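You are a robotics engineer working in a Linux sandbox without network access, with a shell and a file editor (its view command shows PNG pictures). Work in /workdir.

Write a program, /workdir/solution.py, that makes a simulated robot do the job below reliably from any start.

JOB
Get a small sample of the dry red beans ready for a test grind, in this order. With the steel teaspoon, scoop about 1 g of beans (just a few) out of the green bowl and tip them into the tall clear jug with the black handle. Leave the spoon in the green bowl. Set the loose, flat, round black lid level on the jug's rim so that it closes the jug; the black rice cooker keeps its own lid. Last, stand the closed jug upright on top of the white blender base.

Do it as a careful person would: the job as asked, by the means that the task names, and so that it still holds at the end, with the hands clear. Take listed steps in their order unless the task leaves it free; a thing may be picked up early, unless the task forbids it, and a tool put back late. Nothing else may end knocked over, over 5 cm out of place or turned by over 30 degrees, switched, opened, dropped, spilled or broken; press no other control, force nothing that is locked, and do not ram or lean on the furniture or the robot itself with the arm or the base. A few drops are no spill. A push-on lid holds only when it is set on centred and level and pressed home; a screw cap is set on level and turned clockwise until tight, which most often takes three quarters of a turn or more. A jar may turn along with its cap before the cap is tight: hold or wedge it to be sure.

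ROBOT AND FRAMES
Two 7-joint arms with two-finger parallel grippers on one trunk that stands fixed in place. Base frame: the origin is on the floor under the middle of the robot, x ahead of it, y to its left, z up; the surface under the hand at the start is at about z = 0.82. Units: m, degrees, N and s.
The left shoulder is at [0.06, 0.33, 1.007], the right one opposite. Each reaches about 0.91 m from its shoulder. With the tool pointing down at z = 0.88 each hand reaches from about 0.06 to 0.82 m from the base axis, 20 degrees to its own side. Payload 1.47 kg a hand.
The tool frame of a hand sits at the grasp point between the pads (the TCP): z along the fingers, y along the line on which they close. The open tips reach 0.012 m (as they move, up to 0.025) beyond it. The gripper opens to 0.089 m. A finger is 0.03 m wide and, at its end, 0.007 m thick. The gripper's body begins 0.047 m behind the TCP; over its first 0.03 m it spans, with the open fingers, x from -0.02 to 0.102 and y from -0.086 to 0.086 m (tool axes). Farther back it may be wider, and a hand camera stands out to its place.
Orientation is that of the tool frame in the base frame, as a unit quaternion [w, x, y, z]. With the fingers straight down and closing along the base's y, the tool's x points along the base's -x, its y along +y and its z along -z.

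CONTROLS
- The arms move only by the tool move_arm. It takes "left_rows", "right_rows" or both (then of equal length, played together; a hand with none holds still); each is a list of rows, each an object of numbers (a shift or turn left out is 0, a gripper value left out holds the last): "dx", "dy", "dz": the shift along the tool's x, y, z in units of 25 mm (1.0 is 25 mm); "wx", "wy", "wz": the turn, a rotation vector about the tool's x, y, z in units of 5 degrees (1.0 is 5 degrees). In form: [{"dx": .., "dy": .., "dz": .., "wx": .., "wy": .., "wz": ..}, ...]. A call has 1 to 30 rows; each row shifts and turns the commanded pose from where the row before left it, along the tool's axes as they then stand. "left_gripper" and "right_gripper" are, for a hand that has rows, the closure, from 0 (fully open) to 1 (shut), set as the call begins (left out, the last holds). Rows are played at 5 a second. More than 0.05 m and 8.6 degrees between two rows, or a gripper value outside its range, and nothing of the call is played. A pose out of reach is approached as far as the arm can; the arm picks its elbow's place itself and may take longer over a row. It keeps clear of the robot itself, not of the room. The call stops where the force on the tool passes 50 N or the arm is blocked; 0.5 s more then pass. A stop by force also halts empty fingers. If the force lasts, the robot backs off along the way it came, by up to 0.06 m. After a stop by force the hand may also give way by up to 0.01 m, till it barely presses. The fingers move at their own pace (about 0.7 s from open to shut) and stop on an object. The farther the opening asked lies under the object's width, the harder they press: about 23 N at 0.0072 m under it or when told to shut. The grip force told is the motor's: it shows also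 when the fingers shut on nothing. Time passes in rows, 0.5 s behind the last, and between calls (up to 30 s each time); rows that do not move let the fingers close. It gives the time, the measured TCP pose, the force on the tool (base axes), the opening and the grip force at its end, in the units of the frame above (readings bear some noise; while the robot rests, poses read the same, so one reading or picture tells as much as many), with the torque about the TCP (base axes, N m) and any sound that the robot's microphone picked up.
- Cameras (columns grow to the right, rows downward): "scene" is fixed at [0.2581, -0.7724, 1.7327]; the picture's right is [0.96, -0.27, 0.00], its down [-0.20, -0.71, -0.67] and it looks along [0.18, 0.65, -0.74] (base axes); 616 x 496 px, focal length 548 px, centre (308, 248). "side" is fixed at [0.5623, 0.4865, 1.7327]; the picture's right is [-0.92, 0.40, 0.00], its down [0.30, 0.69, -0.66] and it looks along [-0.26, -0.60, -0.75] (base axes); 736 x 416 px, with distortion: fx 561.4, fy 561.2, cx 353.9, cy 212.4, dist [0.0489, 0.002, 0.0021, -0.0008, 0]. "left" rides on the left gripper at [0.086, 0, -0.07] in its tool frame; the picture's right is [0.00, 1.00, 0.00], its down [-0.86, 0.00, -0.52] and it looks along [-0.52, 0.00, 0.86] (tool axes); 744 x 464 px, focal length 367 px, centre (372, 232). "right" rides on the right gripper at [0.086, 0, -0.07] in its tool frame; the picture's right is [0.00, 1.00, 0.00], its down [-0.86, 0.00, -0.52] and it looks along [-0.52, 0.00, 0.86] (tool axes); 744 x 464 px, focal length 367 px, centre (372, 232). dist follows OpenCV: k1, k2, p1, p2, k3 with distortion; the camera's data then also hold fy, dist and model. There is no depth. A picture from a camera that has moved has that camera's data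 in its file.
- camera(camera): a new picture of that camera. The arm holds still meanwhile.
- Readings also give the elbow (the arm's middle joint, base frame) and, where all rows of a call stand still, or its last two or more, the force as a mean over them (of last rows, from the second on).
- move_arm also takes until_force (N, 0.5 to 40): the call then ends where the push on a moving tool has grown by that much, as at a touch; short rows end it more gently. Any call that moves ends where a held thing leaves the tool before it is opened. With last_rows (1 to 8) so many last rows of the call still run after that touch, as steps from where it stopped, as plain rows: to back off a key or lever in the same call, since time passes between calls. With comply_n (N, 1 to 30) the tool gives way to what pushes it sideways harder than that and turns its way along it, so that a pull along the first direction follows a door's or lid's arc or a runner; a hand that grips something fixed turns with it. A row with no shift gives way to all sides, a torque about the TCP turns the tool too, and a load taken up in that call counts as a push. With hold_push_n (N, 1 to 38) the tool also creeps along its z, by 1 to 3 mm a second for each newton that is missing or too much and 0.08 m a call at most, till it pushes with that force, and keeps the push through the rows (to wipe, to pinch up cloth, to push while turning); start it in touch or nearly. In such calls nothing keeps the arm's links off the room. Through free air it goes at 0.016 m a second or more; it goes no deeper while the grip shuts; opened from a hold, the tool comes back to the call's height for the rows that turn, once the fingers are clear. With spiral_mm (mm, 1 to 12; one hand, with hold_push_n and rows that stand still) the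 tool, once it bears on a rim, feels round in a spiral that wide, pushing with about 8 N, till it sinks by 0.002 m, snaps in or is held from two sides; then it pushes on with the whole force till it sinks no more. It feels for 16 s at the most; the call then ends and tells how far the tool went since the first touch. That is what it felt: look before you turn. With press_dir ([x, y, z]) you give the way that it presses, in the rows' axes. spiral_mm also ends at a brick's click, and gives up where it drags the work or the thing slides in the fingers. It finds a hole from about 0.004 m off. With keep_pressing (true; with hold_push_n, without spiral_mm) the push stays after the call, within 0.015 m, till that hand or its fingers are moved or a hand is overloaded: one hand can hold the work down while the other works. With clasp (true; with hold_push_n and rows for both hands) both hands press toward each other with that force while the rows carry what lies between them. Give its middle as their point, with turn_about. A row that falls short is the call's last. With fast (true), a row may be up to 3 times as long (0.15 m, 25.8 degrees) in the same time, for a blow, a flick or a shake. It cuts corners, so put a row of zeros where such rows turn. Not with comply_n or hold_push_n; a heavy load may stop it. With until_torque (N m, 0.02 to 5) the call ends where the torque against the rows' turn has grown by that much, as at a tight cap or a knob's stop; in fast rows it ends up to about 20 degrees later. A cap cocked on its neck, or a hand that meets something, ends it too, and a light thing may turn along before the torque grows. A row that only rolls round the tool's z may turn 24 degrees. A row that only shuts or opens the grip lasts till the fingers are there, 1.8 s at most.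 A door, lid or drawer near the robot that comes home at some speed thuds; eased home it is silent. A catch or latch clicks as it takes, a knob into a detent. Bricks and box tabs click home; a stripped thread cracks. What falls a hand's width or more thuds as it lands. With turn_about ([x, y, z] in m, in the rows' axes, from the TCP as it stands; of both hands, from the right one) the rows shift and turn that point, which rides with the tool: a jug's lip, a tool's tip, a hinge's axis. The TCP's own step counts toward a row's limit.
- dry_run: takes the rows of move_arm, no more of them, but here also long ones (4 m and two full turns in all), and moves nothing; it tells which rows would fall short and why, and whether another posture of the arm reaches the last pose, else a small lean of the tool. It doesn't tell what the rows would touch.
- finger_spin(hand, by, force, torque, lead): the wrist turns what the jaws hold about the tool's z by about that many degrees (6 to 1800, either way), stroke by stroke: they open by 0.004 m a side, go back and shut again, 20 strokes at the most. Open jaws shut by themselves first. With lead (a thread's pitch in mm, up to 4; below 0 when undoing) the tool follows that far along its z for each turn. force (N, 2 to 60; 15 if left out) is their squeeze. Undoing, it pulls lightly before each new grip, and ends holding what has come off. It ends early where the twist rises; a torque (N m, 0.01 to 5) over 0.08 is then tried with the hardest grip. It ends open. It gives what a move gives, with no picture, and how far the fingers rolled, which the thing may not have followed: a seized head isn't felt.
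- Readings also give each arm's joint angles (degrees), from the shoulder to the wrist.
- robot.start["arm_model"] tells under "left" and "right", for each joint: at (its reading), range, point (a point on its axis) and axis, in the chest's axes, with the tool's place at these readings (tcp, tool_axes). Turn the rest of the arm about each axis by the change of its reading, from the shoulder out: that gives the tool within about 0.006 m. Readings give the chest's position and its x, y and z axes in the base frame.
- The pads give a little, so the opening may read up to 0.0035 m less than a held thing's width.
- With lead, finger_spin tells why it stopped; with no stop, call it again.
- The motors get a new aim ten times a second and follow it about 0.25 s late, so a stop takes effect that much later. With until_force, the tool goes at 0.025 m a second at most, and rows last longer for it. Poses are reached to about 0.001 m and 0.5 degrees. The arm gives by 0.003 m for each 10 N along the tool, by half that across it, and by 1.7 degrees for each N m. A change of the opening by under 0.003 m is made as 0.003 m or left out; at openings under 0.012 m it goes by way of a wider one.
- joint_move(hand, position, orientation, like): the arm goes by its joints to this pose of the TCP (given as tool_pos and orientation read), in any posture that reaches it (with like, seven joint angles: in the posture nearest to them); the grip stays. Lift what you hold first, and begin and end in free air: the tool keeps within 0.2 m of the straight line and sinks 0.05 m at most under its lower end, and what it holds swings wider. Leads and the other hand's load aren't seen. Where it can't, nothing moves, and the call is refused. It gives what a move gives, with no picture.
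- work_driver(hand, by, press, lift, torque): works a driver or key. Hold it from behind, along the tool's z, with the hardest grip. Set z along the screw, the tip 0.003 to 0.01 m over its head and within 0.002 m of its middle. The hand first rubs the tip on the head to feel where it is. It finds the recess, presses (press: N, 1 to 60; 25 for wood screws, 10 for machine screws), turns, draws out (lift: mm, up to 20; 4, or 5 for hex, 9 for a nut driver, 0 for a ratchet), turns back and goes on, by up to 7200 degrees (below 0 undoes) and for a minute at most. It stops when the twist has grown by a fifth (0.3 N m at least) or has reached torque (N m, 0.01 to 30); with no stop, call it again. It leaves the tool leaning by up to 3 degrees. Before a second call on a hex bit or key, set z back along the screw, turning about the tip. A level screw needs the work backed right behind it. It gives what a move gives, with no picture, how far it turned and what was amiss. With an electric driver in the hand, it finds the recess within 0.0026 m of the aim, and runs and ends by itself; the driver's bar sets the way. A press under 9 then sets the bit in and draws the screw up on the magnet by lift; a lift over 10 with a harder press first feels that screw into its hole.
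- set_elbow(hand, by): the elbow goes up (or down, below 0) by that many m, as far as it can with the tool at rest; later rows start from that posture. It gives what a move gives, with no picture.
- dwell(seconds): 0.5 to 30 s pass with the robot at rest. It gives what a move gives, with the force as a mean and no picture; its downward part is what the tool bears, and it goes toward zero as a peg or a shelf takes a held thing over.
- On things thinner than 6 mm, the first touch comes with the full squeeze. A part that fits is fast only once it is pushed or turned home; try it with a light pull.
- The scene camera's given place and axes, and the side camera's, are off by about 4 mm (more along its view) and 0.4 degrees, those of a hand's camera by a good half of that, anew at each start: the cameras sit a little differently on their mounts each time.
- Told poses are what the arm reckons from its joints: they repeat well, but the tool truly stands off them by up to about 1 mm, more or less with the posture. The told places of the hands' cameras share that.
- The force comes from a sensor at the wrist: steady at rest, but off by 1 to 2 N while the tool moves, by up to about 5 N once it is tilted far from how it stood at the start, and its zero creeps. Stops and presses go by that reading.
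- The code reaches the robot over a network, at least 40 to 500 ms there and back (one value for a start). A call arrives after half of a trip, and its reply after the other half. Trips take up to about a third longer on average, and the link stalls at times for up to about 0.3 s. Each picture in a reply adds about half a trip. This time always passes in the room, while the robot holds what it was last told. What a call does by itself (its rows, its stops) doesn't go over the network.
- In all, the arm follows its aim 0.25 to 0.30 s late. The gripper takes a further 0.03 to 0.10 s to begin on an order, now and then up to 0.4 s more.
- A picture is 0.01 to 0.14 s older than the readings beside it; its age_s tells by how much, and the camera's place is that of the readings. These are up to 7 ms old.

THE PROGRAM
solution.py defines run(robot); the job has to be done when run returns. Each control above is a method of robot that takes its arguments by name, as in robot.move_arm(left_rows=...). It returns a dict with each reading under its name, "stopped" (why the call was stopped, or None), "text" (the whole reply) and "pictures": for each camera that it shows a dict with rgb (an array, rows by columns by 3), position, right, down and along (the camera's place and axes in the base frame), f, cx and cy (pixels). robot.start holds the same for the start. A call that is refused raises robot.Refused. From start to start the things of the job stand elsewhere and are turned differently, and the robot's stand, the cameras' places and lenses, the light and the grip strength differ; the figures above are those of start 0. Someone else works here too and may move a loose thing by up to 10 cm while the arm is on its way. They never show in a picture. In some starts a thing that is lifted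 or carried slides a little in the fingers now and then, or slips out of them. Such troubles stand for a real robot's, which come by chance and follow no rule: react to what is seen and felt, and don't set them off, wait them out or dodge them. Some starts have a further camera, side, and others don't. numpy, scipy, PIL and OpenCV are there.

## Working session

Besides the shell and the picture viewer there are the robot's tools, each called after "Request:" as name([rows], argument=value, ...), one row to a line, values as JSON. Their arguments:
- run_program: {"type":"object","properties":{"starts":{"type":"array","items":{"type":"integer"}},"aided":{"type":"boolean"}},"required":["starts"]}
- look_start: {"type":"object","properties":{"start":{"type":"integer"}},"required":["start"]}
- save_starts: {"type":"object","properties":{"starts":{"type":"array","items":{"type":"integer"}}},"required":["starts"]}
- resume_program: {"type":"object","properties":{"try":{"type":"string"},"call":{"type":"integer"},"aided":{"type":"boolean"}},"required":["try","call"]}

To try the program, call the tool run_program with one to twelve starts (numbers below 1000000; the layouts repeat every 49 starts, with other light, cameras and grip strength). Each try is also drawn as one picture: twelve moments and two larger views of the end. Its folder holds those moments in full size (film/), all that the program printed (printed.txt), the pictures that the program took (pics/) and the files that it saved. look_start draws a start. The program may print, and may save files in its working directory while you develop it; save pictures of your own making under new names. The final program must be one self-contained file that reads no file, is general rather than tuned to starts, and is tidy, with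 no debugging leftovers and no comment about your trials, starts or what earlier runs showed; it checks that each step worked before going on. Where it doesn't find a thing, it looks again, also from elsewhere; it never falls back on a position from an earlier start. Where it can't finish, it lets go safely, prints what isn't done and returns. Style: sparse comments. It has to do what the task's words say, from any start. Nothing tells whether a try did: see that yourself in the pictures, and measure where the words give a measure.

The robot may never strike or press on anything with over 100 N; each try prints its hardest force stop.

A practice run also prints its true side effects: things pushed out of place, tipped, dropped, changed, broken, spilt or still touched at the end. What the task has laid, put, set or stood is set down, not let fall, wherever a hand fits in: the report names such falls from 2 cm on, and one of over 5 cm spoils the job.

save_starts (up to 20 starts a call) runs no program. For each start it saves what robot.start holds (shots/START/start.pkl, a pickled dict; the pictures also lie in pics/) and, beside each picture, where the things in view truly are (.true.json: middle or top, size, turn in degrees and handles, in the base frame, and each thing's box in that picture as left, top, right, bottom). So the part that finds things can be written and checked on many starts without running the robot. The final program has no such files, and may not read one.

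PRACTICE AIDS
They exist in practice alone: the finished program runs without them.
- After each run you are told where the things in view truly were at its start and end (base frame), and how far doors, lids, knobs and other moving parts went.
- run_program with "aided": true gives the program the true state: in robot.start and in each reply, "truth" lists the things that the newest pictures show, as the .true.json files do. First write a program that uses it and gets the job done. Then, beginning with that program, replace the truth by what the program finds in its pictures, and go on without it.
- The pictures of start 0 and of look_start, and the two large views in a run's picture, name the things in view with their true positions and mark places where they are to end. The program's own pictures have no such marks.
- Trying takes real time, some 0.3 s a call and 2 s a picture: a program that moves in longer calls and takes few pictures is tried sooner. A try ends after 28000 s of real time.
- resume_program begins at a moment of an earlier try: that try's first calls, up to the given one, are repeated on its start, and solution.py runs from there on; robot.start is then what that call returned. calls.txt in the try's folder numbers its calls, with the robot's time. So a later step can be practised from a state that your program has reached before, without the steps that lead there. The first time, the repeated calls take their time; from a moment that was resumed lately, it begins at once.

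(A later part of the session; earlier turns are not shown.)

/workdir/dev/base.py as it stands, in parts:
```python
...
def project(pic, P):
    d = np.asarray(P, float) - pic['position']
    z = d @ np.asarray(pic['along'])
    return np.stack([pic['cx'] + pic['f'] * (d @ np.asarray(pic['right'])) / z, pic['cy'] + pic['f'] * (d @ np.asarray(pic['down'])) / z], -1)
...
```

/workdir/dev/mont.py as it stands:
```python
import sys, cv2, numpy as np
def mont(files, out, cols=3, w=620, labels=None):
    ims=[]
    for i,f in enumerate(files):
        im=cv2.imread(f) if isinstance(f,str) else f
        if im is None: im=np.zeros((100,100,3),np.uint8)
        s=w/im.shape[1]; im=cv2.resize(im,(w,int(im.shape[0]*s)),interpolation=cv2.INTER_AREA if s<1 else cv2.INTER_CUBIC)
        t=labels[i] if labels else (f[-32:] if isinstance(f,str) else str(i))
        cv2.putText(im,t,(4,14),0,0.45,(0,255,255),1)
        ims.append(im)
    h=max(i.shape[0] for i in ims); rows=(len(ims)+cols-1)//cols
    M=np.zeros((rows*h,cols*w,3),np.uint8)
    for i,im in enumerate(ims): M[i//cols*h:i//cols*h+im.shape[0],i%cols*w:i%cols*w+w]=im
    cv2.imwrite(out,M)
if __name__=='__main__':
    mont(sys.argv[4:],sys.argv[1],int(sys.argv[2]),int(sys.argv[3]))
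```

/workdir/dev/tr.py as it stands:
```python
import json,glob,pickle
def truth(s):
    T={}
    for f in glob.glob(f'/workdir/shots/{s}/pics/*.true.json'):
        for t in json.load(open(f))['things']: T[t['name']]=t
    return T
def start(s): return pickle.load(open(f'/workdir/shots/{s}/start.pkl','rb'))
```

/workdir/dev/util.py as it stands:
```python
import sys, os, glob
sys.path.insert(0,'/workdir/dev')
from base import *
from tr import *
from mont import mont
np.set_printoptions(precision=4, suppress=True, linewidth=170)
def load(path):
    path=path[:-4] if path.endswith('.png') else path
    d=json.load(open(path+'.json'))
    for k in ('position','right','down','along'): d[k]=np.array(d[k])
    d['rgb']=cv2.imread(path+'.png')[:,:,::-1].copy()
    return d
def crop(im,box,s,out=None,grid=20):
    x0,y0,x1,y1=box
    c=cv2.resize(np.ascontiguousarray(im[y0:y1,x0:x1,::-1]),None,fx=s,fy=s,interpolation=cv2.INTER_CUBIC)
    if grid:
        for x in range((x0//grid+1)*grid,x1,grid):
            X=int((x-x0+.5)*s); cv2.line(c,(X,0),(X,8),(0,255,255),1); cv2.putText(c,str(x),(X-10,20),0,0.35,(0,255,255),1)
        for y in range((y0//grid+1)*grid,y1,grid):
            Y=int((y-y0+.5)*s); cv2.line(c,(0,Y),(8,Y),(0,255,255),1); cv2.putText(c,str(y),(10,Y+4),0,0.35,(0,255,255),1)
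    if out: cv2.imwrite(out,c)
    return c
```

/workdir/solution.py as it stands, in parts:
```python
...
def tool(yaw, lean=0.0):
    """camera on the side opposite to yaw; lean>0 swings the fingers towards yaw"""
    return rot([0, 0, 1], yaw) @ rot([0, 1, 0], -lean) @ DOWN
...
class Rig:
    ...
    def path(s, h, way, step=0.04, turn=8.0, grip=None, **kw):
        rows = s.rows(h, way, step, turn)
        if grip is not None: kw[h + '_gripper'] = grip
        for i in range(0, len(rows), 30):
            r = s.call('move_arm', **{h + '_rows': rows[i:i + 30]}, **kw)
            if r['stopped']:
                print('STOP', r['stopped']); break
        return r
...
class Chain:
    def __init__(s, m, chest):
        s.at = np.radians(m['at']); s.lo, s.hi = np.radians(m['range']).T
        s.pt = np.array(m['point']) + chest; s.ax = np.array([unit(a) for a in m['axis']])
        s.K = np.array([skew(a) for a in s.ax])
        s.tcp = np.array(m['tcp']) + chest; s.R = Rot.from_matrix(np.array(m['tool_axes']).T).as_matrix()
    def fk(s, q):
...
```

View /workdir/tmp/m.png

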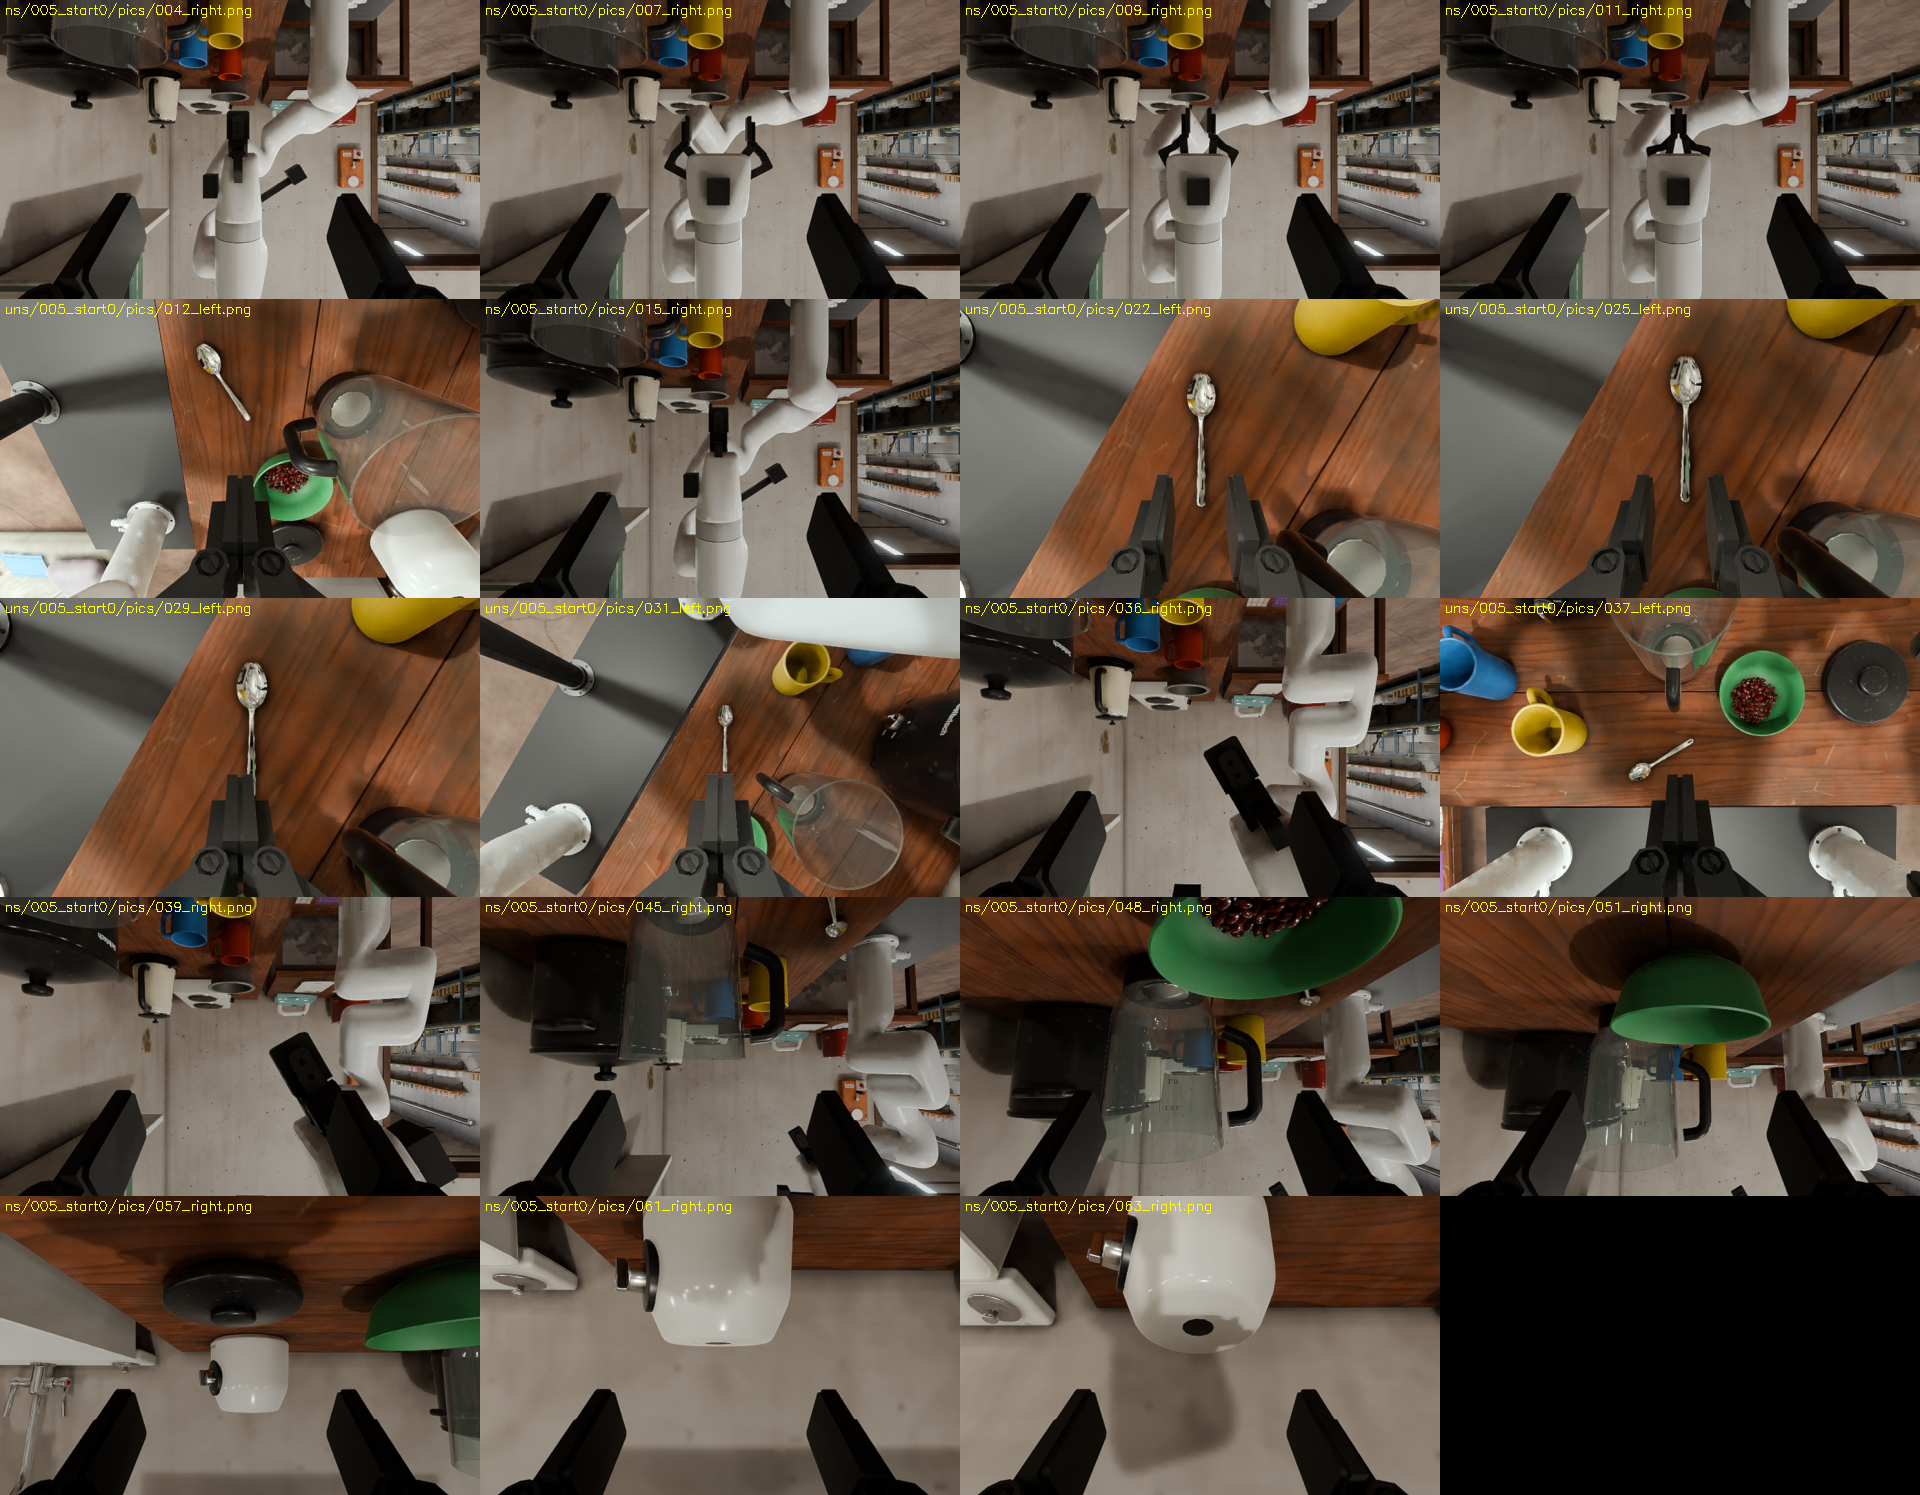

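```bash
cd /workdir; cat >> dev/util.py <<'E'
def plane(pic,o,u,v,ur,vr,res,gain=1.0,step=0.01):
    u=np.array(u,float); v=np.array(v,float)
    a=np.arange(ur[0],ur[1],res); b=np.arange(vr[1],vr[0],-res)
    X,Y=np.meshgrid(a,b)
    uv=project(pic,np.array(o,float)+X[...,None]*u+Y[...,None]*v).astype(np.float32)-0.5
    im=cv2.remap(pic['rgb'][:,:,::-1].copy(),uv[...,0],uv[...,1],cv2.INTER_CUBIC)
    im=(255*(im/255.)**(1/gain)).astype(np.uint8)
    ov=im.copy()
    for k in range(int(np.ceil(ur[0]/step)),int(ur[1]/step)+1):
        x=int(round((k*step-ur[0])/res)); cv2.line(ov,(x,0),(x,len(b)),(0,255,255) if k%5 else (255,255,0),1)
        if k%2==0: cv2.putText(im,str(int(round(k*step*1000))),(x-10,12),0,0.35,(0,0,255),1);cv2.putText(ov,str(int(round(k*step*1000))),(x-10,12),0,0.35,(0,0,255),1)
    for k in range(int(np.ceil(vr[0]/step)),int(vr[1]/step)+1):
        y=int(round((vr[1]-k*step)/res)); cv2.line(ov,(0,y),(len(a),y),(0,255,255) if k%5 else (255,255,0),1)
        if k%2==0: cv2.putText(im,str(int(round(k*step*1000))),(0,y+4),0,0.35,(0,0,255),1);cv2.putText(ov,str(int(round(k*step*1000))),(0,y+4),0,0.35,(0,0,255),1)
    return cv2.addWeighted(im,0.78,ov,0.22,0)
def hcat(ims):
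    h=max(i.shape[0] for i in ims)
    return np.hstack([np.pad(i,((0,h-i.shape[0]),(0,4),(0,0))) for i in ims])
def vcat(ims):
    w=max(i.shape[1] for i in ims)
    return np.vstack([np.pad(i,((0,4),(0,w-i.shape[1]),(0,0))) for i in ims])
E
python3 - <<'E'
exec(open('/workdir/dev/util.py').read())
L=lambda n: load('runs/005_start0/pics/'+n)
o=[0.3,0.08,1.12]
a=[plane(L(n),o,[1,0,0],[0,0,1],(-0.11,0.13),(-0.04,0.3),0.0005,1.3) for n in ('015_right','007_right','009_right','011_right')]
cv2.imwrite('tmp/m.png',hcat(a))
j=plane(L('048_right'),[0.47,0.027,0.82],[1,0,0],[0,0,1],(-0.14,0.09),(-0.01,0.23),0.00033,1.8)
b=plane(L('051_right'),[0.39,-0.114,0.82],[1,0,0],[0,0,1],(-0.09,0.09),(-0.03,0.09),0.00033,1.5)
l=plane(L('057_right'),[0.416,-0.317,0.82],[0,1,0],[0,0,1],(-0.09,0.09),(-0.04,0.07),0.00033,2.2)
m=plane(L('061_right'),[0.685,-0.29,0.82],[0,1,0],[0,0,1],(-0.13,0.1),(-0.01,0.18),0.0004,1.0)
cv2.imwrite('tmp/m2.png',hcat([j,vcat([b,l]),m]))
print(L('048_right')['position'],L('051_right')['position'],L('057_right')['position'],L('061_right')['position'],L('015_right')['position'])
E
```

```text
[ 0.4303 -0.2588  0.9588] [ 0.3989 -0.3292  0.9299] [ 0.1694 -0.3106  0.9315] [ 0.4122 -0.2906  0.9919] [ 0.2993 -0.3044  1.163 ]
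```

View /workdir/tmp/m.png

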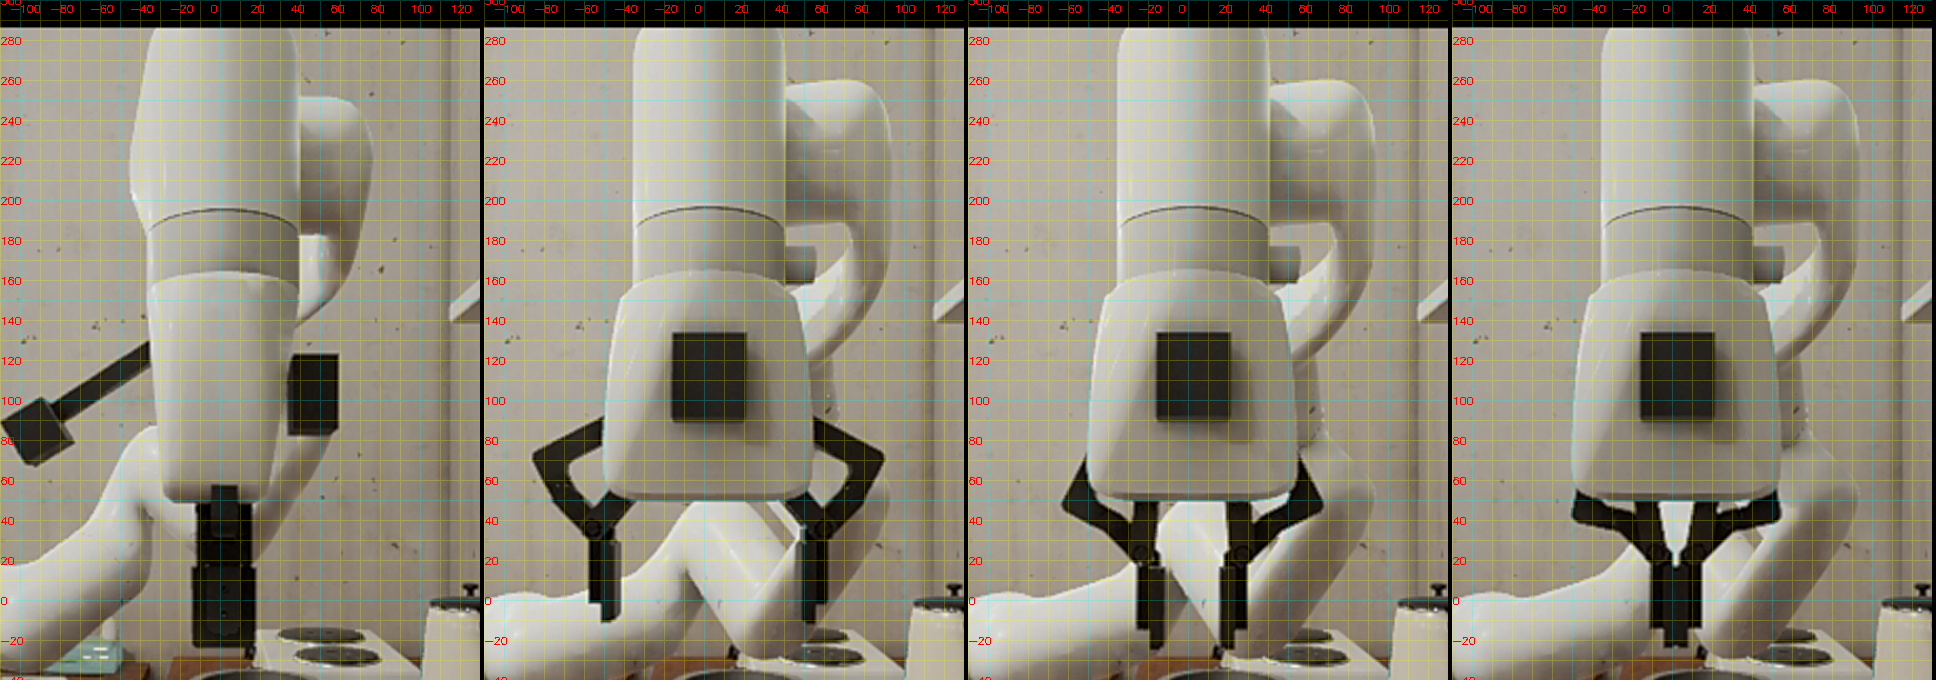

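View /workdir/tmp/m2.png

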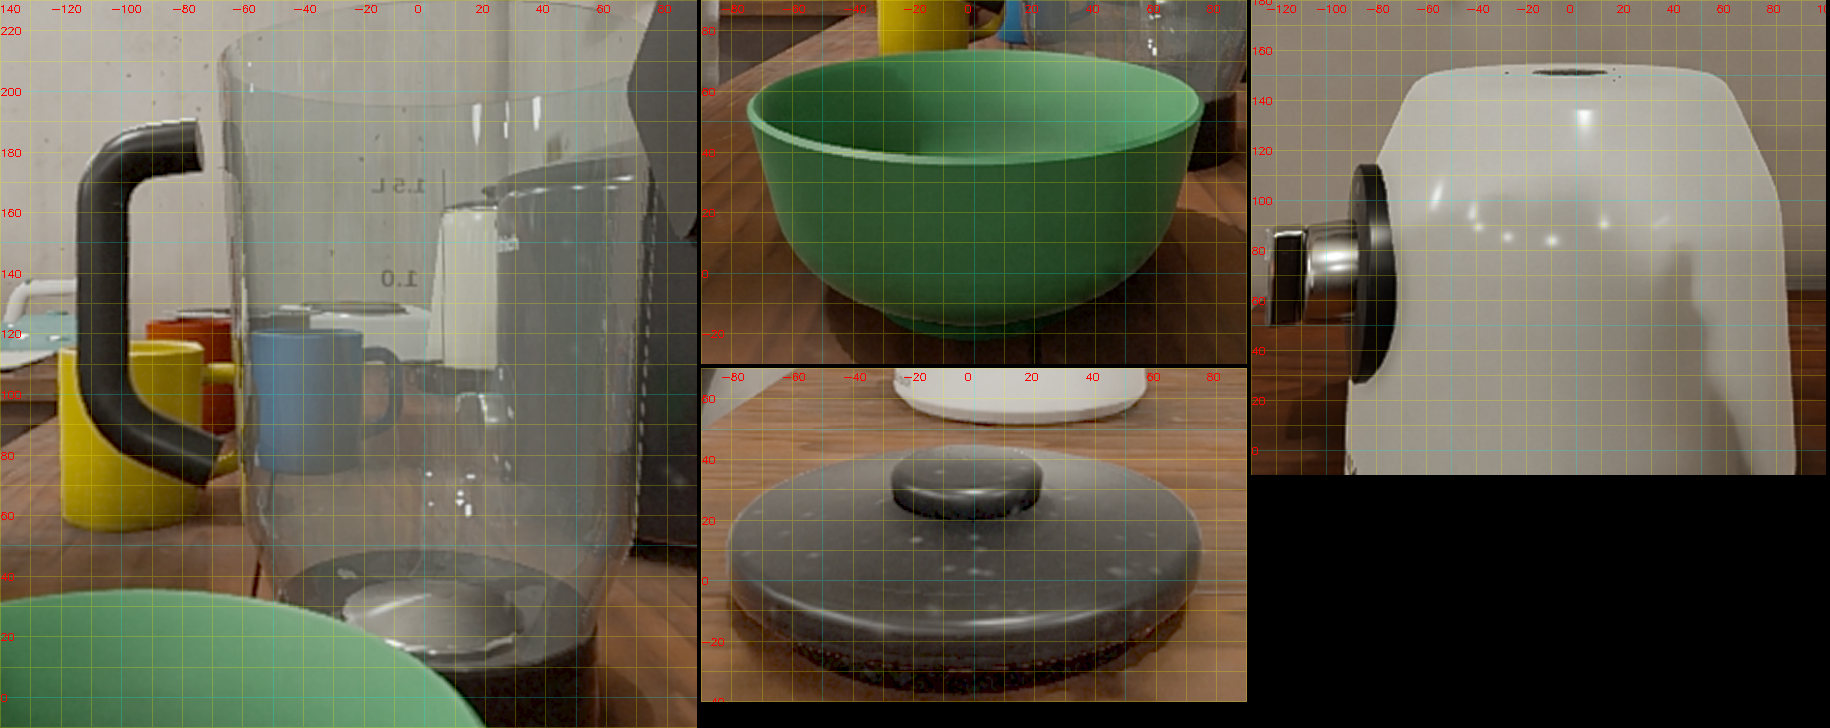

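```bash
mkdir -p /workdir/src; cd /workdir; cat > src/a_geom.py <<'E'
"""Spoon a few beans into the blender jug, close the jug and stand it on the blender base."""
import cv2
import numpy as np
from scipy import ndimage
from scipy.optimize import least_squares
from scipy.spatial.transform import Rotation

HANDS = ("left", "right")
UP = np.array([0.0, 0.0, 1.0])
TABLE = 0.82
CUPBOARD_FRONT, CUPBOARD_UNDERSIDE = 0.47, 1.42
CAMERA_AT = np.array([0.086, 0.0, -0.07])

BOWL_R, BOWL_H = 0.069, 0.061
JUG_R, JUG_H = 0.068, 0.205
HANDLE_R, HANDLE_BAR = 0.108, 0.0085
LID_R, LID_H, KNOB_R = 0.073, 0.039, 0.024
BASE_R, BASE_H = 0.085, 0.150
MUG_R, MUG_H = 0.039, 0.095
COOKER_R, COOKER_H = 0.12, 0.20


class Trouble(Exception):
    """A step did not work out."""


# ---------------------------------------------------------------- geometry

def unit(v):
    v = np.asarray(v, float)
    return v / np.linalg.norm(v)


def turn(axis, degrees):
    return Rotation.from_rotvec(unit(axis) * np.radians(degrees)).as_matrix()


def heading(degrees):
    a = np.radians(degrees)
    return np.stack([np.cos(a), np.sin(a), np.zeros_like(a)], -1)


def bearing(v):
    return float(np.degrees(np.arctan2(v[1], v[0])))


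def wrap(degrees):
    return (degrees + 180) % 360 - 180


def at(xy, height):
    return np.array([xy[0], xy[1], TABLE + height])


def attitude(yaw, pitch=0.0, roll=0.0):
    """Axes with x toward yaw, dipped by pitch and rolled about itself."""
    return turn(UP, yaw) @ turn([0, 1, 0], pitch) @ turn([1, 0, 0], roll)


def pointing(yaw, lean=0.0):
    """Fingers down, the camera on the side of yaw, the fingers swung by lean toward yaw."""
    return attitude(yaw, -lean) @ np.diag([1.0, -1.0, -1.0])


def angle_between(a, b):
    return float(np.degrees(Rotation.from_matrix(a.T @ b).magnitude()))


def subdivide(poses, step, degrees):
    out = [poses[0]]
    for (p0, r0), (p1, r1) in zip(poses, poses[1:]):
        w = Rotation.from_matrix(r0.T @ r1).as_rotvec()
        n = int(max(np.linalg.norm(p1 - p0) / step, np.degrees(np.linalg.norm(w)) / degrees) - 1e-6) + 1
        out += [(p0 + t * (p1 - p0), r0 @ Rotation.from_rotvec(t * w).as_matrix()) for t in np.arange(1, n + 1) / n]
    return out


def raised(pose, height):
    return pose[0] + height * UP, pose[1]


def backed(pose, distance):
    return pose[0] - distance * pose[1][:, 2], pose[1]


E
cat > src/b_plan.py <<'E'
# ---------------------------------------------------------------- arm model and collisions

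class Chain:
    """Kinematics of one arm, for many postures at once."""

    def __init__(self, model, chest):
        self.zero = np.radians(model["at"])
        self.low, self.high = np.radians(model["range"]).T
        self.points = np.array(model["point"]) + chest
        self.axes = np.array([unit(a) for a in model["axis"]])
        self.cross = np.array([np.cross(np.eye(3), a) for a in self.axes])
        self.tcp = np.array(model["tcp"]) + chest
        self.tool = Rotation.from_matrix(np.array(model["tool_axes"]).T).as_matrix()

    def forward(self, q):
        n = len(q)
        rot, shift = np.tile(np.eye(3), (n, 1, 1)), np.zeros((n, 3))
        points, axes = np.empty((n, 7, 3)), np.empty((n, 7, 3))
        for i, k in enumerate(self.cross):
            points[:, i], axes[:, i] = rot @ self.points[i] + shift, rot @ self.axes[i]
            a = (q[:, i] - self.zero[i])[:, None, None]
            rot = rot @ (np.eye(3) + np.sin(a) * k + (1 - np.cos(a)) * (k @ k))
            shift = points[:, i] - rot @ self.points[i]
        return rot @ self.tcp + shift, rot @ self.tool, points, axes

    def solve(self, q, pose, steps):
        """Least-motion steps toward a pose, as the arm itself takes them."""
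        for _ in range(steps):
            tcp, rot, points, axes = self.forward(q)
            miss = np.c_[pose[0] - tcp, 0.3 * Rotation.from_matrix(pose[1] @ rot.transpose(0, 2, 1)).as_rotvec()]
            jac = np.concatenate([np.cross(axes, tcp[:, None] - points), 0.3 * axes], 2)
            dq = (jac @ np.linalg.solve(jac.transpose(0, 2, 1) @ jac + 1e-5 * np.eye(6), miss[..., None]))[..., 0]
            q = np.clip(q + dq / np.maximum(1, np.abs(dq).max(1, keepdims=True) / 0.4), self.low, self.high)
        return q, np.linalg.norm(miss, axis=1)

    def balls(self, q):
        """Balls round the links (4 of the upper arm, 3 of the elbow, 8 of forearm and wrist), and the tool's pose."""
        tcp, rot, points, axes = self.forward(q)
        shoulder, upper, elbow, wrist = points[:, 0], points[:, 2], points[:, 3], points[:, 4]
        fore = wrist + axes[:, 4] * np.sum((elbow - wrist) * axes[:, 4], 1, keepdims=True)
        centres = [shoulder + t * (upper - shoulder) for t in (0.0, 0.3, 0.6, 0.9)]
        centres += [elbow + 0.04 * axes[:, 3], elbow - 0.04 * axes[:, 3], fore]
        centres += [fore + t * (wrist - fore) for t in (0.25, 0.5, 0.75, 1.0)]
        centres += [wrist + 0.055 * axes[:, 5], wrist - 0.055 * axes[:, 5]]
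        centres += [tcp - d * rot[:, :, 2] for d in (0.255, 0.21)]
        radii = [0.085, 0.075, 0.06, 0.055, 0.06, 0.06, 0.06, 0.055, 0.06, 0.07, 0.05, 0.042, 0.042, 0.045, 0.043]
        return np.stack(centres, 1), np.array(radii), tcp, rot


def hand_balls(opening):
    """Rows of x, y, z, radius in the tool frame; the first FINGER_BALLS are the fingers."""
    tip = 0.016 - 1.4 * opening ** 2
    sides = (-1, 1)
    balls = [(x, s * (opening / 2 + 0.006), tip - d, 0.008) for s in sides for x in (-0.008, 0.008) for d in (0, 0.016, 0.032)]
    for s in sides:
        balls += [(0, s * (0.02 + 0.5 * opening), -0.03 - 0.2 * opening, 0.015),
                  (0, s * (0.04 + 0.39 * opening), -0.047 - 0.25 * opening, 0.015),
                  (0.012, s * 0.04, -0.061, 0.014), (-0.012, s * 0.04, -0.061, 0.014),
                  (0, s * 0.025, -0.075, 0.029), (0, s * 0.022, -0.105, 0.033), (0, s * 0.013, -0.135, 0.038)]
    balls += [(0, 0, -0.074, 0.029), (-0.042, 0, -0.103, 0.026), (0.094, 0, -0.085, 0.022),
              (0.066, 0, -0.106, 0.011), (0.048, 0, -0.12, 0.012), (0, 0, -0.168, 0.052)]
    return np.array(balls)


FINGER_BALLS = 12


def post(xy, radius, top, bottom=0.0):
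    return [xy[0], xy[1], radius, TABLE + bottom, TABLE + top]


def jug_posts(xy, yaw, closed=False):
    out = heading(yaw)[:2]
    posts = [post(xy, JUG_R, JUG_H), post(xy + HANDLE_R * out, 0.009, 0.188, 0.085)]
    posts += [post(xy + r * out, 0.01, 0.191, 0.068) for r in (0.078, 0.094)]
    if closed:
        posts += [post(xy, LID_R, JUG_H + 0.02, JUG_H - 0.005), post(xy, KNOB_R, JUG_H + LID_H, JUG_H)]
    return posts


def post_gap(centres, radii, posts):
    """Least distance from each set of balls to upright cylinders."""
    if not len(posts):
        return np.ones(centres.shape[:-2])
    posts = np.asarray(posts, np.float32)
    c = centres[..., None, :].astype(np.float32)
    out = np.hypot(c[..., 0] - posts[:, 0], c[..., 1] - posts[:, 1]) - posts[:, 2]
    over = np.maximum(c[..., 2] - posts[:, 4], posts[:, 3] - c[..., 2])
    gap = np.hypot(np.maximum(out, 0), np.maximum(over, 0)) + np.minimum(np.maximum(out, over), 0)
    return (gap.min(-1) - radii).min(-1)


def cupboard_gap(centres, radii):
    ahead, under = CUPBOARD_FRONT - centres[..., 0], CUPBOARD_UNDERSIDE - centres[..., 2]
    gap = np.hypot(np.maximum(ahead, 0), np.maximum(under, 0)) + np.minimum(np.maximum(ahead, under), 0)
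    return (gap - radii).min(-1)


def ball_gap(a, ra, b, rb):
    square = np.sum(a * a, -1)[..., :, None] + np.sum(b * b, -1)[..., None, :] - 2 * a @ np.swapaxes(b, -1, -2)
    return (np.sqrt(np.maximum(square, 0)) - ra[:, None] - rb).min((-1, -2))


def placed(balls, tcp, rot):
    return tcp[:, None] + balls[:, :3] @ rot.transpose(0, 2, 1)


class Planner:
    """Judges and finds postures and ways for one arm. Scores are margins: 1 is ample, under 0 a collision."""

    STAND = [[0.06, 0.33, 0.065, 0.7, 1.0], [0.06, -0.33, 0.065, 0.7, 1.0], [-0.02, 0.0, 0.035, 0.7, 2.0]]

    def __init__(self, chain, things, other, opening, load=None, touch=()):
        self.chain, self.other = chain, other
        self.posts = [p for posts in things.values() for p in posts]
        self.untouched = [p for name, posts in things.items() if name not in touch for p in posts]
        self.hand = hand_balls(opening)
        self.tips = self.hand[:FINGER_BALLS] if load is None else np.r_[self.hand[:FINGER_BALLS], load]
        self.hand = self.hand[FINGER_BALLS:]
        self.on_table = "table" in touch

    def hand_gap(self, tcp, rot):
        body, tips = placed(self.hand, tcp, rot), placed(self.tips, tcp, rot)
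        gaps = [post_gap(body, self.hand[:, 3], self.posts), post_gap(tips, self.tips[:, 3], self.untouched),
                (body[..., 2] - self.hand[:, 3]).min(-1) - TABLE]
        if not self.on_table:
            gaps.append((tips[..., 2] - self.tips[:, 3]).min(-1) - TABLE)
        return np.min(gaps, 0)

    def hand_clearance(self, poses):
        poses = subdivide(poses, 0.015, 6)
        return float(self.hand_gap(np.array([p for p, _ in poses]), np.array([r for _, r in poses])).min())

    def arm_score(self, q):
        centres, radii, tcp, rot = self.chain.balls(q)
        coarse = np.r_[self.hand[[-1, -4, -5, -6]], [[0, 0, -0.09, 0.06], [0, 0, -0.04, 0.06]], self.tips[::3]]
        hand = placed(coarse, tcp, rot)
        far, far_r = np.concatenate([centres[:, 8:], hand], 1), np.r_[radii[8:], coarse[:, 3]]
        every, every_r = np.concatenate([centres, hand], 1), np.r_[radii, coarse[:, 3]]
        room = np.min([post_gap(centres[:, 2:], radii[2:], self.posts), cupboard_gap(every, every_r),
                       (centres[:, 4:10, 2] - radii[4:10]).min(-1) - 0.96,
                       (centres[:, 10:, 2] - radii[10:]).min(-1) - TABLE - 0.02], 0)
        robot = np.min([post_gap(far, far_r, self.STAND), post_gap(centres[:, 2:8], radii[2:8], self.STAND[2:]),
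                        ball_gap(far, far_r, centres[:, :3], radii[:3]) + 0.01,
                        ball_gap(hand, coarse[:, 3], centres[:, 3:9], radii[3:9]) + 0.01,
                        ball_gap(every, every_r, *self.other) - 0.02], 0)
        limits = np.degrees(np.minimum(q - self.chain.low, self.chain.high - q)).min(1)
        return np.min([room / 0.04, robot / 0.04, (limits - 4) / 16], 0)

    def follow(self, q, poses):
        """Postures after following poses by rows, and the worst score on the way."""
        worst = np.minimum(self.arm_score(q), 1.0)
        q = q.copy()
        for pose in subdivide(poses, 0.04, 9)[1:]:
            live = np.flatnonzero(worst > -1)
            if not len(live):
                break
            after, miss = self.chain.solve(q[live], pose, 4)
            jerk = np.degrees(np.abs(after - q[live])).max(1)
            worst[live] = np.min([worst[live], self.arm_score(after), (32 - jerk) / 12, 1.1 - miss / 0.001], 0)
            q[live] = after
        return q, worst

    def postures(self, pose, now, count=60):
        rng = np.random.default_rng(0)
        seeds = rng.uniform([-30, -60, -60, 30, -120, -20, -170], [120, 60, 60, 150, 120, 160, 170], (count, 7))
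        q, miss = self.chain.solve(np.r_[[now], np.radians(seeds)], pose, 24)
        q = q[miss < 5e-4]
        return q[self.arm_score(q) > 0] if len(q) else q

    def best_posture(self, poses, now):
        """The posture at the first pose from which the rest is best followed, and its score."""
        q = self.postures(poses[0], now)
        if not len(q):
            return None, -9.0
        worst = self.follow(q, poses)[1]
        best = np.argmax(worst - 0.06 * np.abs(q - now).max(1) - 0.05 * np.abs(q[:, 2]))
        return q[best], float(worst[best])

    def line_score(self, a, b, samples=16):
        """Score of straight joint moves from postures a to postures b."""
        a, b = np.broadcast_arrays(np.atleast_2d(a), np.atleast_2d(b))
        t = np.linspace(0, 1, samples)[:, None]
        q = (a[:, None] + t * (b - a)[:, None]).reshape(-1, 7)
        tcp, rot = self.chain.forward(q)[:2]
        score = np.minimum(self.arm_score(q), self.hand_gap(tcp, rot) / 0.04).reshape(-1, samples)
        # an end that is already tight may be left or reached, as long as the way only gets freer
        allowed = np.minimum(score[:, :1] + 3 * t.T, score[:, -1:] + 3 * (1 - t.T))
        score = np.where(score >= allowed - 0.02, np.maximum(score, 0.6), score)
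        tcp = tcp.reshape(-1, samples, 3)
        stray = np.linalg.norm(tcp - tcp[:, :1] - t * (tcp[:, -1:] - tcp[:, :1]), axis=2).max(1)
        sag = np.minimum(tcp[:, 0, 2], tcp[:, -1, 2]) - tcp[..., 2].min(1)
        return np.min([score.min(1), 0.5 + (0.17 - stray) / 0.02, 0.5 + (0.035 - sag) / 0.01], 0)

    def route(self, start, goal):
        """Postures to pass on the way to goal, or None."""
        if self.line_score(start, goal, 40)[0] >= 0.5:
            return [goal]
        rng = np.random.default_rng(1)
        length = lambda a, b: np.abs(a - b).max(-1) + 0.3 * np.abs(a - b).mean(-1)
        for spread in (0.25, 0.5, 0.8):
            via = start + rng.uniform(0.1, 0.9, (400, 1)) * (goal - start) + rng.normal(0, spread, (400, 7))
            via = np.clip(via, self.chain.low, self.chain.high)
            via = via[(self.arm_score(via) > 0.7) & (self.hand_gap(*self.chain.forward(via)[:2]) > 0.05)][:120]
            if not len(via):
                continue
            first, last = via[self.line_score(start, via) >= 0.5], via[self.line_score(via, goal) >= 0.5]
            ways = [[v] for v in first if (v == last).all(1).any()]
            ways += [[a, b] for a in first[:15] for b in last[:15]]
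            ways.sort(key=lambda w: len(w) * 0.7 + sum(map(length, [start] + w, w + [goal])))
            for way in ways[:80]:
                if self.line_score([start] + way, way + [goal], 40).min() >= 0.45:
                    return way + [goal]
        return None


E
cat > src/c_rig.py <<'E'
# ---------------------------------------------------------------- the robot

class Rig:
    """The robot's controls, its last readings and what it knows to stand on the counter."""

    def __init__(self, robot):
        self.robot, self.state = robot, robot.start
        chest = np.array(robot.start["chest position"])
        self.chains = {h: Chain(robot.start["arm_model"][h], chest) for h in HANDS}
        self.things = {}
        self.load = {h: None for h in HANDS}

    def call(self, control, **arguments):
        reply = getattr(self.robot, control)(**arguments)
        if "left_tool_pos" in reply:
            self.state = reply
        LOG(self, control, arguments, reply)  #DEV
        return reply

    def pose(self, hand):
        w, x, y, z = self.state[hand + "_orientation"]
        return np.array(self.state[hand + "_tool_pos"]), Rotation.from_quat([x, y, z, w]).as_matrix()

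    def joints(self, hand):
        return np.radians(self.state[hand + "_joint angles"])

    def opening(self, hand):
        return self.state[hand + "_gripper_width"]

    def picture(self, camera):
        return Picture(self.call("camera", camera=camera)["pictures"][camera], camera)

    def planner(self, hand, opening=None, touch=(), load=None, without=(), alone=False):
        other = HANDS[hand == "left"]
        centres, radii, tcp, rot = self.chains[other].balls(self.joints(other)[None])
        balls = hand_balls(self.opening(other))[::3]
        balls = np.r_[balls, [[0.094, 0, -0.085, 0.03], [0, 0, -0.08, 0.06]]]
        others = np.r_[centres[0], placed(balls, tcp, rot)[0]], np.r_[radii, balls[:, 3]]
        if alone:
            others = centres[0, :1], radii[:1]
        things = {name: posts for name, posts in self.things.items() if name not in without}
        return Planner(self.chains[hand], things, others, self.opening(hand) if opening is None else opening,
                       self.load[hand] if load is None else load, touch)

    def move(self, hand, poses, step=0.04, degrees=8.0, **options):
        """Follow poses by rows; returns why it stopped, if it did."""
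        poses = subdivide([self.pose(hand)] + list(poses), step, degrees)
        rows = []
        for (p0, r0), (p1, r1) in zip(poses, poses[1:]):
            values = np.r_[r0.T @ (p1 - p0) / 0.025, Rotation.from_matrix(r0.T @ r1).as_rotvec(degrees=True) / 5]
            rows.append(dict(zip(("dx", "dy", "dz", "wx", "wy", "wz"), values.tolist())))
        for part in np.array_split(np.arange(len(rows)), (len(rows) + 29) // 30):
            stopped = self.call("move_arm", **{hand + "_rows": [rows[i] for i in part]}, **options)["stopped"]
            if stopped:
                return stopped
        return None

    def go(self, hand, *poses, **options):
        stopped = self.move(hand, poses, **options)
        if stopped or np.linalg.norm(self.pose(hand)[0] - poses[-1][0]) > 0.012:
            raise Trouble(f"the {hand} hand did not get where it should ({stopped or 'out of reach'})")

    def touch(self, hand, shift, force, step=0.004):
        """Move straight until something is felt; returns whether it was."""
        p, r = self.pose(hand)
        return bool(self.move(hand, [(p + shift, r)], step=step, until_force=force))

    def grip(self, hand, opening):
        closure = float(np.clip(1 - opening / 0.089, 0, 1))
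        self.call("move_arm", **{hand + "_rows": [{"dx": 0.0}], hand + "_gripper": closure})
        return self.opening(hand)

    def weigh(self, hand, seconds=0.6):
        """Downward pull on the tool."""
        return -self.call("dwell", seconds=seconds)[hand + "_mean force"][2]

    def travel(self, hand, poses, planner=None):
        """Bring the hand through free air to the first pose, in a posture from which it can follow the rest."""
        planner = planner or self.planner(hand)
        free, now = self.planner(hand), self.joints(hand)
        goal, score = planner.best_posture(poses, now)
        if score < 0:
            raise Trouble(f"the {hand} arm finds no clear posture")
        direct = [self.pose(hand), poses[0]]
        if free.hand_clearance(direct) >= min(0.03, free.hand_clearance(direct[:1]), free.hand_clearance(direct[1:])) - 0.002:
            there, worst = free.follow(now[None], direct)
            if min(worst[0], planner.follow(there, poses)[1][0]) >= min(0.6, score - 0.1):
                return self.go(hand, poses[0], step=0.048, degrees=8.4)
        way = free.route(now, goal)
        if way is None:
            raise Trouble(f"the {hand} arm finds no clear way")
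        for q in way:
            tcp, rot = self.chains[hand].forward(q[None])[:2]
            x, y, z, w = Rotation.from_matrix(rot[0]).as_quat().tolist()
            try:
                stopped = self.call("joint_move", hand=hand, position=tcp[0].tolist(), orientation=[w, x, y, z],
                                    like=np.degrees(q).tolist())["stopped"]
            except self.robot.Refused as why:
                raise Trouble(f"the {hand} arm refused a move ({why})")
            if stopped or np.abs(self.joints(hand) - q).max() > 0.5:
                raise Trouble(f"the {hand} arm went astray ({stopped})")

    def park(self, hand):
        side = 1 if hand == "left" else -1
        self.travel(hand, [(np.array([0.27, 0.42 * side, 1.22]), pointing(180 + 25 * side))])


E
cat > dev/log.py <<'E'
import time as _time
_N = [0]
def LOG(rig, control, a, r):
    _N[0] += 1
    if control == 'camera':
        print(f'  [{_N[0]}] camera {a["camera"]}'); return
    if control == 'dry_run': return
    h = a.get('hand') or ('left' if 'left_rows' in a else 'right' if 'right_rows' in a else getattr(rig, '_h', 'left'))
    rig._h = h
    p, R = rig.pose(h)
    x = {k: v for k, v in a.items() if not k.endswith('rows') and k not in ('hand', 'position', 'orientation', 'like')}
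    extra = f' like_err={np.abs(np.degrees(rig.joints(h)) - a["like"]).max():.0f}' if 'like' in a else ''
    snd = [l for l in r['text'].split('\n') if 'sound' in l or 'heard' in l]
    print(f'  [{_N[0]}] {r["time"]:.1f} {control[:5]} {h[0]} n={len(a.get(h + "_rows", []))} {x or ""} p={p.round(4).tolist()} z={R[:, 2].round(2).tolist()} w={rig.opening(h)}/{r[h + "_grasp_force"]} F={r.get(h + "_mean force", r[h + "_contact_force"])} T={r[h + "_ft_torque"]} q={np.degrees(rig.joints(h)).round().astype(int).tolist()}{extra} {snd or ""} {(r["stopped"] or "")[:110]}')
def TRUTH(r):
    t = r.get('truth') or []
    out = {}
    for x in t:
        k = x['name']
        while k in out: k += '+'
        out[k] = x
    return out
def truth_things(T):
    th = {}
    for k, t in T.items():
        c = np.array(t['centre'][:2])
        if k.startswith('plastic mug'): th[k] = [post(c - 0.0195 * heading(t['yaw'])[:2], MUG_R, MUG_H), post(c + 0.035 * heading(t['yaw'])[:2], 0.022, 0.085)]
        if k == 'plastic bowl': th['bowl'] = [post(c, BOWL_R, BOWL_H)]
        if k == 'blender jug': th['jug'] = jug_posts(c - 0.025 * heading(t['yaw'])[:2], t['yaw'])
        if k == 'blender lid': th['lid'] = [post(c, LID_R, 0.022), post(c, KNOB_R, LID_H)]
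        if k == 'blender': th['base'] = [post(c, BASE_R, BASE_H), post(c, 0.125, 0.115, 0.05)]
        if k == 'rice cooker lid': th['cooker'] = [post(c, COOKER_R + 0.03, COOKER_H), post(c, 0.06, 0.25)]
    return th
E
cat > dev/pic0.py <<'E'
class Picture:
    def __init__(s, d, name): s.d = d
E
cat > dev/e3.py <<'E'
def side_view(rig, hand, target, yaw, dist=0.2):
    R = pointing(yaw + 180, -59)
    cam = np.array(target) - dist * heading(yaw)
    rig.travel(hand, [(cam - R @ CAMERA_AT, R)]); rig.picture(hand)
def run(robot):
    rig = Rig(robot)
    T = TRUTH(robot.start); rig.things = truth_things(T); print(list(rig.things))
    rig.things.setdefault('cooker', [post((0.663, 0.246), 0.15, 0.25)])
    rig.things.setdefault('plastic mug', [post((0.33, 0.235), 0.04, 0.095)])
    jug = np.array([0.47, 0.026])
    if robot.start['left_tool_pos'][0] > 0.35:
        rig.park('right')
        sp = T['teaspoon']; yaw = sp['yaw']
        R = pointing(yaw, 0)
        p = at(sp['centre'], 0.024) - 0.03 * heading(yaw)
        pl = rig.planner('left', 0.025, touch=('table',))
        poses = [(p + 0.25 * UP, R), (p, R)]
        print('clear', pl.hand_clearance(poses))
        rig.grip('left', 0.025)
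        rig.travel('left', poses, pl)
        rig.go('left', (p + 0.06 * UP, R)); rig.picture('left')
        rig.go('left', (p + 0.008 * UP, R))
        rig.touch('left', -0.02 * UP, 3); rig.picture('left')
        rig.go('left', raised(rig.pose('left'), 0.0015))
        rig.grip('left', 0); rig.picture('left')
        rig.go('left', raised(rig.pose('left'), 0.25)); rig.picture('left')
        print(TRUTH(rig.call('dwell', seconds=0.5)).get('teaspoon'))
        rig.travel('left', [(np.array([0.25, 0.05, 1.17]), pointing(0))])
        side_view(rig, 'right', [0.28, 0.05, 1.15], 90, 0.19)
        side_view(rig, 'right', [0.32, 0.05, 1.15], 90, 0.16)
        print(TRUTH(rig.call('dwell', seconds=0.5)).get('teaspoon'))
    else:
        rig.park('left')
        lid = T['blender lid']['centre']; R = pointing(180)
        p = at(lid, 0.029 + 0.019)
        pl = rig.planner('right', 0.07, touch=('lid',))
        rig.grip('right', 0.075)
        rig.travel('right', [(p + 0.15 * UP, R), (p, R), (p + 0.25 * UP, R), (at(jug, 0.29), R)], pl)
        rig.go('right', (p + 0.02 * UP, R)); w0 = rig.weigh('right', 1)
        rig.touch('right', -0.04 * UP, 3)
        rig.go('right', raised(rig.pose('right'), 0.004))
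        rig.grip('right', 0); rig.picture('right'); z0 = rig.pose('right')[0][2]
        rig.go('right', raised(rig.pose('right'), 0.25)); print('lid weight', rig.weigh('right', 1) - w0)
        del rig.things['lid']
        rig.go('right', (np.array([0.42, -0.05, z0 + 0.27]), R)); rig.picture('right')
        side_view(rig, 'left', [0.42, -0.05, 1.075], -130, 0.27)
        rig.go('right', (np.array([*jug, z0 + 0.225]), R)); rig.picture('right')
        rig.touch('right', -0.04 * UP, 4); rig.picture('left'); rig.weigh('right')
        rig.touch('right', -0.01 * UP, 10, step=0.002); rig.weigh('right')
        rig.go('right', raised(rig.pose('right'), 0.002))
        rig.grip('right', 0.08)
        rig.go('right', raised(rig.pose('right'), 0.05)); rig.picture('left')
        print(TRUTH(rig.call('dwell', seconds=0.5)).get('blender lid'))
        rig.things['jug'] = jug_posts(jug, 180, True)
        rig.park('left')
        R = pointing(0, 60); p = at(jug, 0.135) + HANDLE_R * heading(180) - 0.003 * R[:, 2]
        rig.grip('right', 0.05)
        pl = rig.planner('right', 0.05, touch=('jug',))
        poses = [backed((p, R), 0.09), (p, R), (p + 0.17 * UP, R)]
        print('clear', pl.hand_clearance(poses))
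        rig.travel('right', poses, pl); rig.picture('right')
        rig.go('right', (p, R), step=0.015); w0 = rig.weigh('right', 1)
        rig.grip('right', 0); rig.picture('right')
        rig.go('right', (p + 0.03 * UP, R), step=0.005); print('jug weight', rig.weigh('right', 1) - w0)
        rig.picture('right'); rig.picture('side')
        print(TRUTH(rig.call('dwell', seconds=3)).get('blender jug')); rig.picture('side')
        print(TRUTH(rig.call('dwell', seconds=0.5)).get('blender jug'))
        rig.touch('right', -0.04 * UP, 6)
        rig.grip('right', 0.05)
E
cat src/a_geom.py src/b_plan.py src/c_rig.py dev/log.py dev/pic0.py dev/e3.py > solution.py
python3 - <<'E'
exec(open('/workdir/solution.py').read())
import sys,time; sys.path.insert(0,'/workdir/dev')
from tr import *
class Fake:
    class Refused(Exception): pass
    def __init__(s,n):
        s.start=start(n); s.start['truth']=list(truth(n).values()); s.st=dict(s.start); s.st['text']=''
        s.ch={h:Chain(s.start['arm_model'][h],np.array(s.start['chest position'])) for h in HANDS}
    def set(s,h,q):
        p,R,_,_=s.ch[h].forward(q[None]); x,y,z,w=Rotation.from_matrix(R[0]).as_quat()
        s.st=dict(s.st); s.st.update({h+'_tool_pos':p[0].tolist(),h+'_orientation':[w,x,y,z],h+'_joint angles':np.degrees(q).tolist()}); return s.st
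    def joint_move(s,hand,like,**k): return s.set(hand,np.radians(like))
    def move_arm(s,**k):
        for h in HANDS:
            if h+'_gripper' in k: s.st[h+'_gripper_width']=0.089*(1-k[h+'_gripper'])
            if h+'_rows' in k:
                q=np.radians(s.st[h+'_joint angles'])[None]; p,R,_,_=s.ch[h].forward(q); p=p[0];R=R[0]
                for r in k[h+'_rows']:
                    p=p+R@np.array([r.get(a,0) for a in('dx','dy','dz')])*.025; R=R@Rotation.from_rotvec(np.array([r.get(a,0) for a in('wx','wy','wz')])*5,degrees=True).as_matrix()
                    q,_=s.ch[h].solve(q,(p,R),5)
                s.set(h,q[0])
        return s.st
    def camera(s,camera): return {'pictures':{camera:None}}
    def dwell(s,seconds): return {**s.st,'left_mean force':[0,0,0],'right_mean force':[0,0,0]}
_L=LOG
def LOG(rig,c,a,r):
    if c=='joint_move': print('  joint',a['hand'],np.round(a['like']))
for n in (0,49):
    t=time.time()
    try: run(Fake(n))
    except Trouble as e:
        import traceback; traceback.print_exc(limit=2)
    print(time.time()-t)
E
```

```text
['bowl', 'jug', 'lid', 'base', 'cooker', 'plastic mug']
clear 0.006891270309686663
  joint left [ 129.  -41.  -52.  113.  -31.   94. -157.]
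{'name': 'teaspoon', 'centre': [0.279, 0.057, 0.827], 'size': [0.14, 0.029, 0.014], 'yaw': 121.0, 'tilt': 0, 'foot_top_z': [0.82, 0.834], 'handles': [[0.289, 0.04, 0.827]], 'box': [314, 0, 353, 26]}
  joint left [ 13. -41.  16. 103.  11. 107. -27.]
  joint left [-27. -47.  44. 103.  33. 111.  19.]
0.37962841987609863
['bowl', 'jug', 'lid', 'base']
lid weight 0
0.5853211879730225Traceback (most recent call last):
  File "<stdin>", line 30, in <module>
  File "<string>", line 472, in run
Trouble: the right arm finds no clear posture
Traceback (most recent call last):
  File "<stdin>", line 30, in <module>
  File "<string>", line 489, in run
Trouble: the left arm finds no clear way
```

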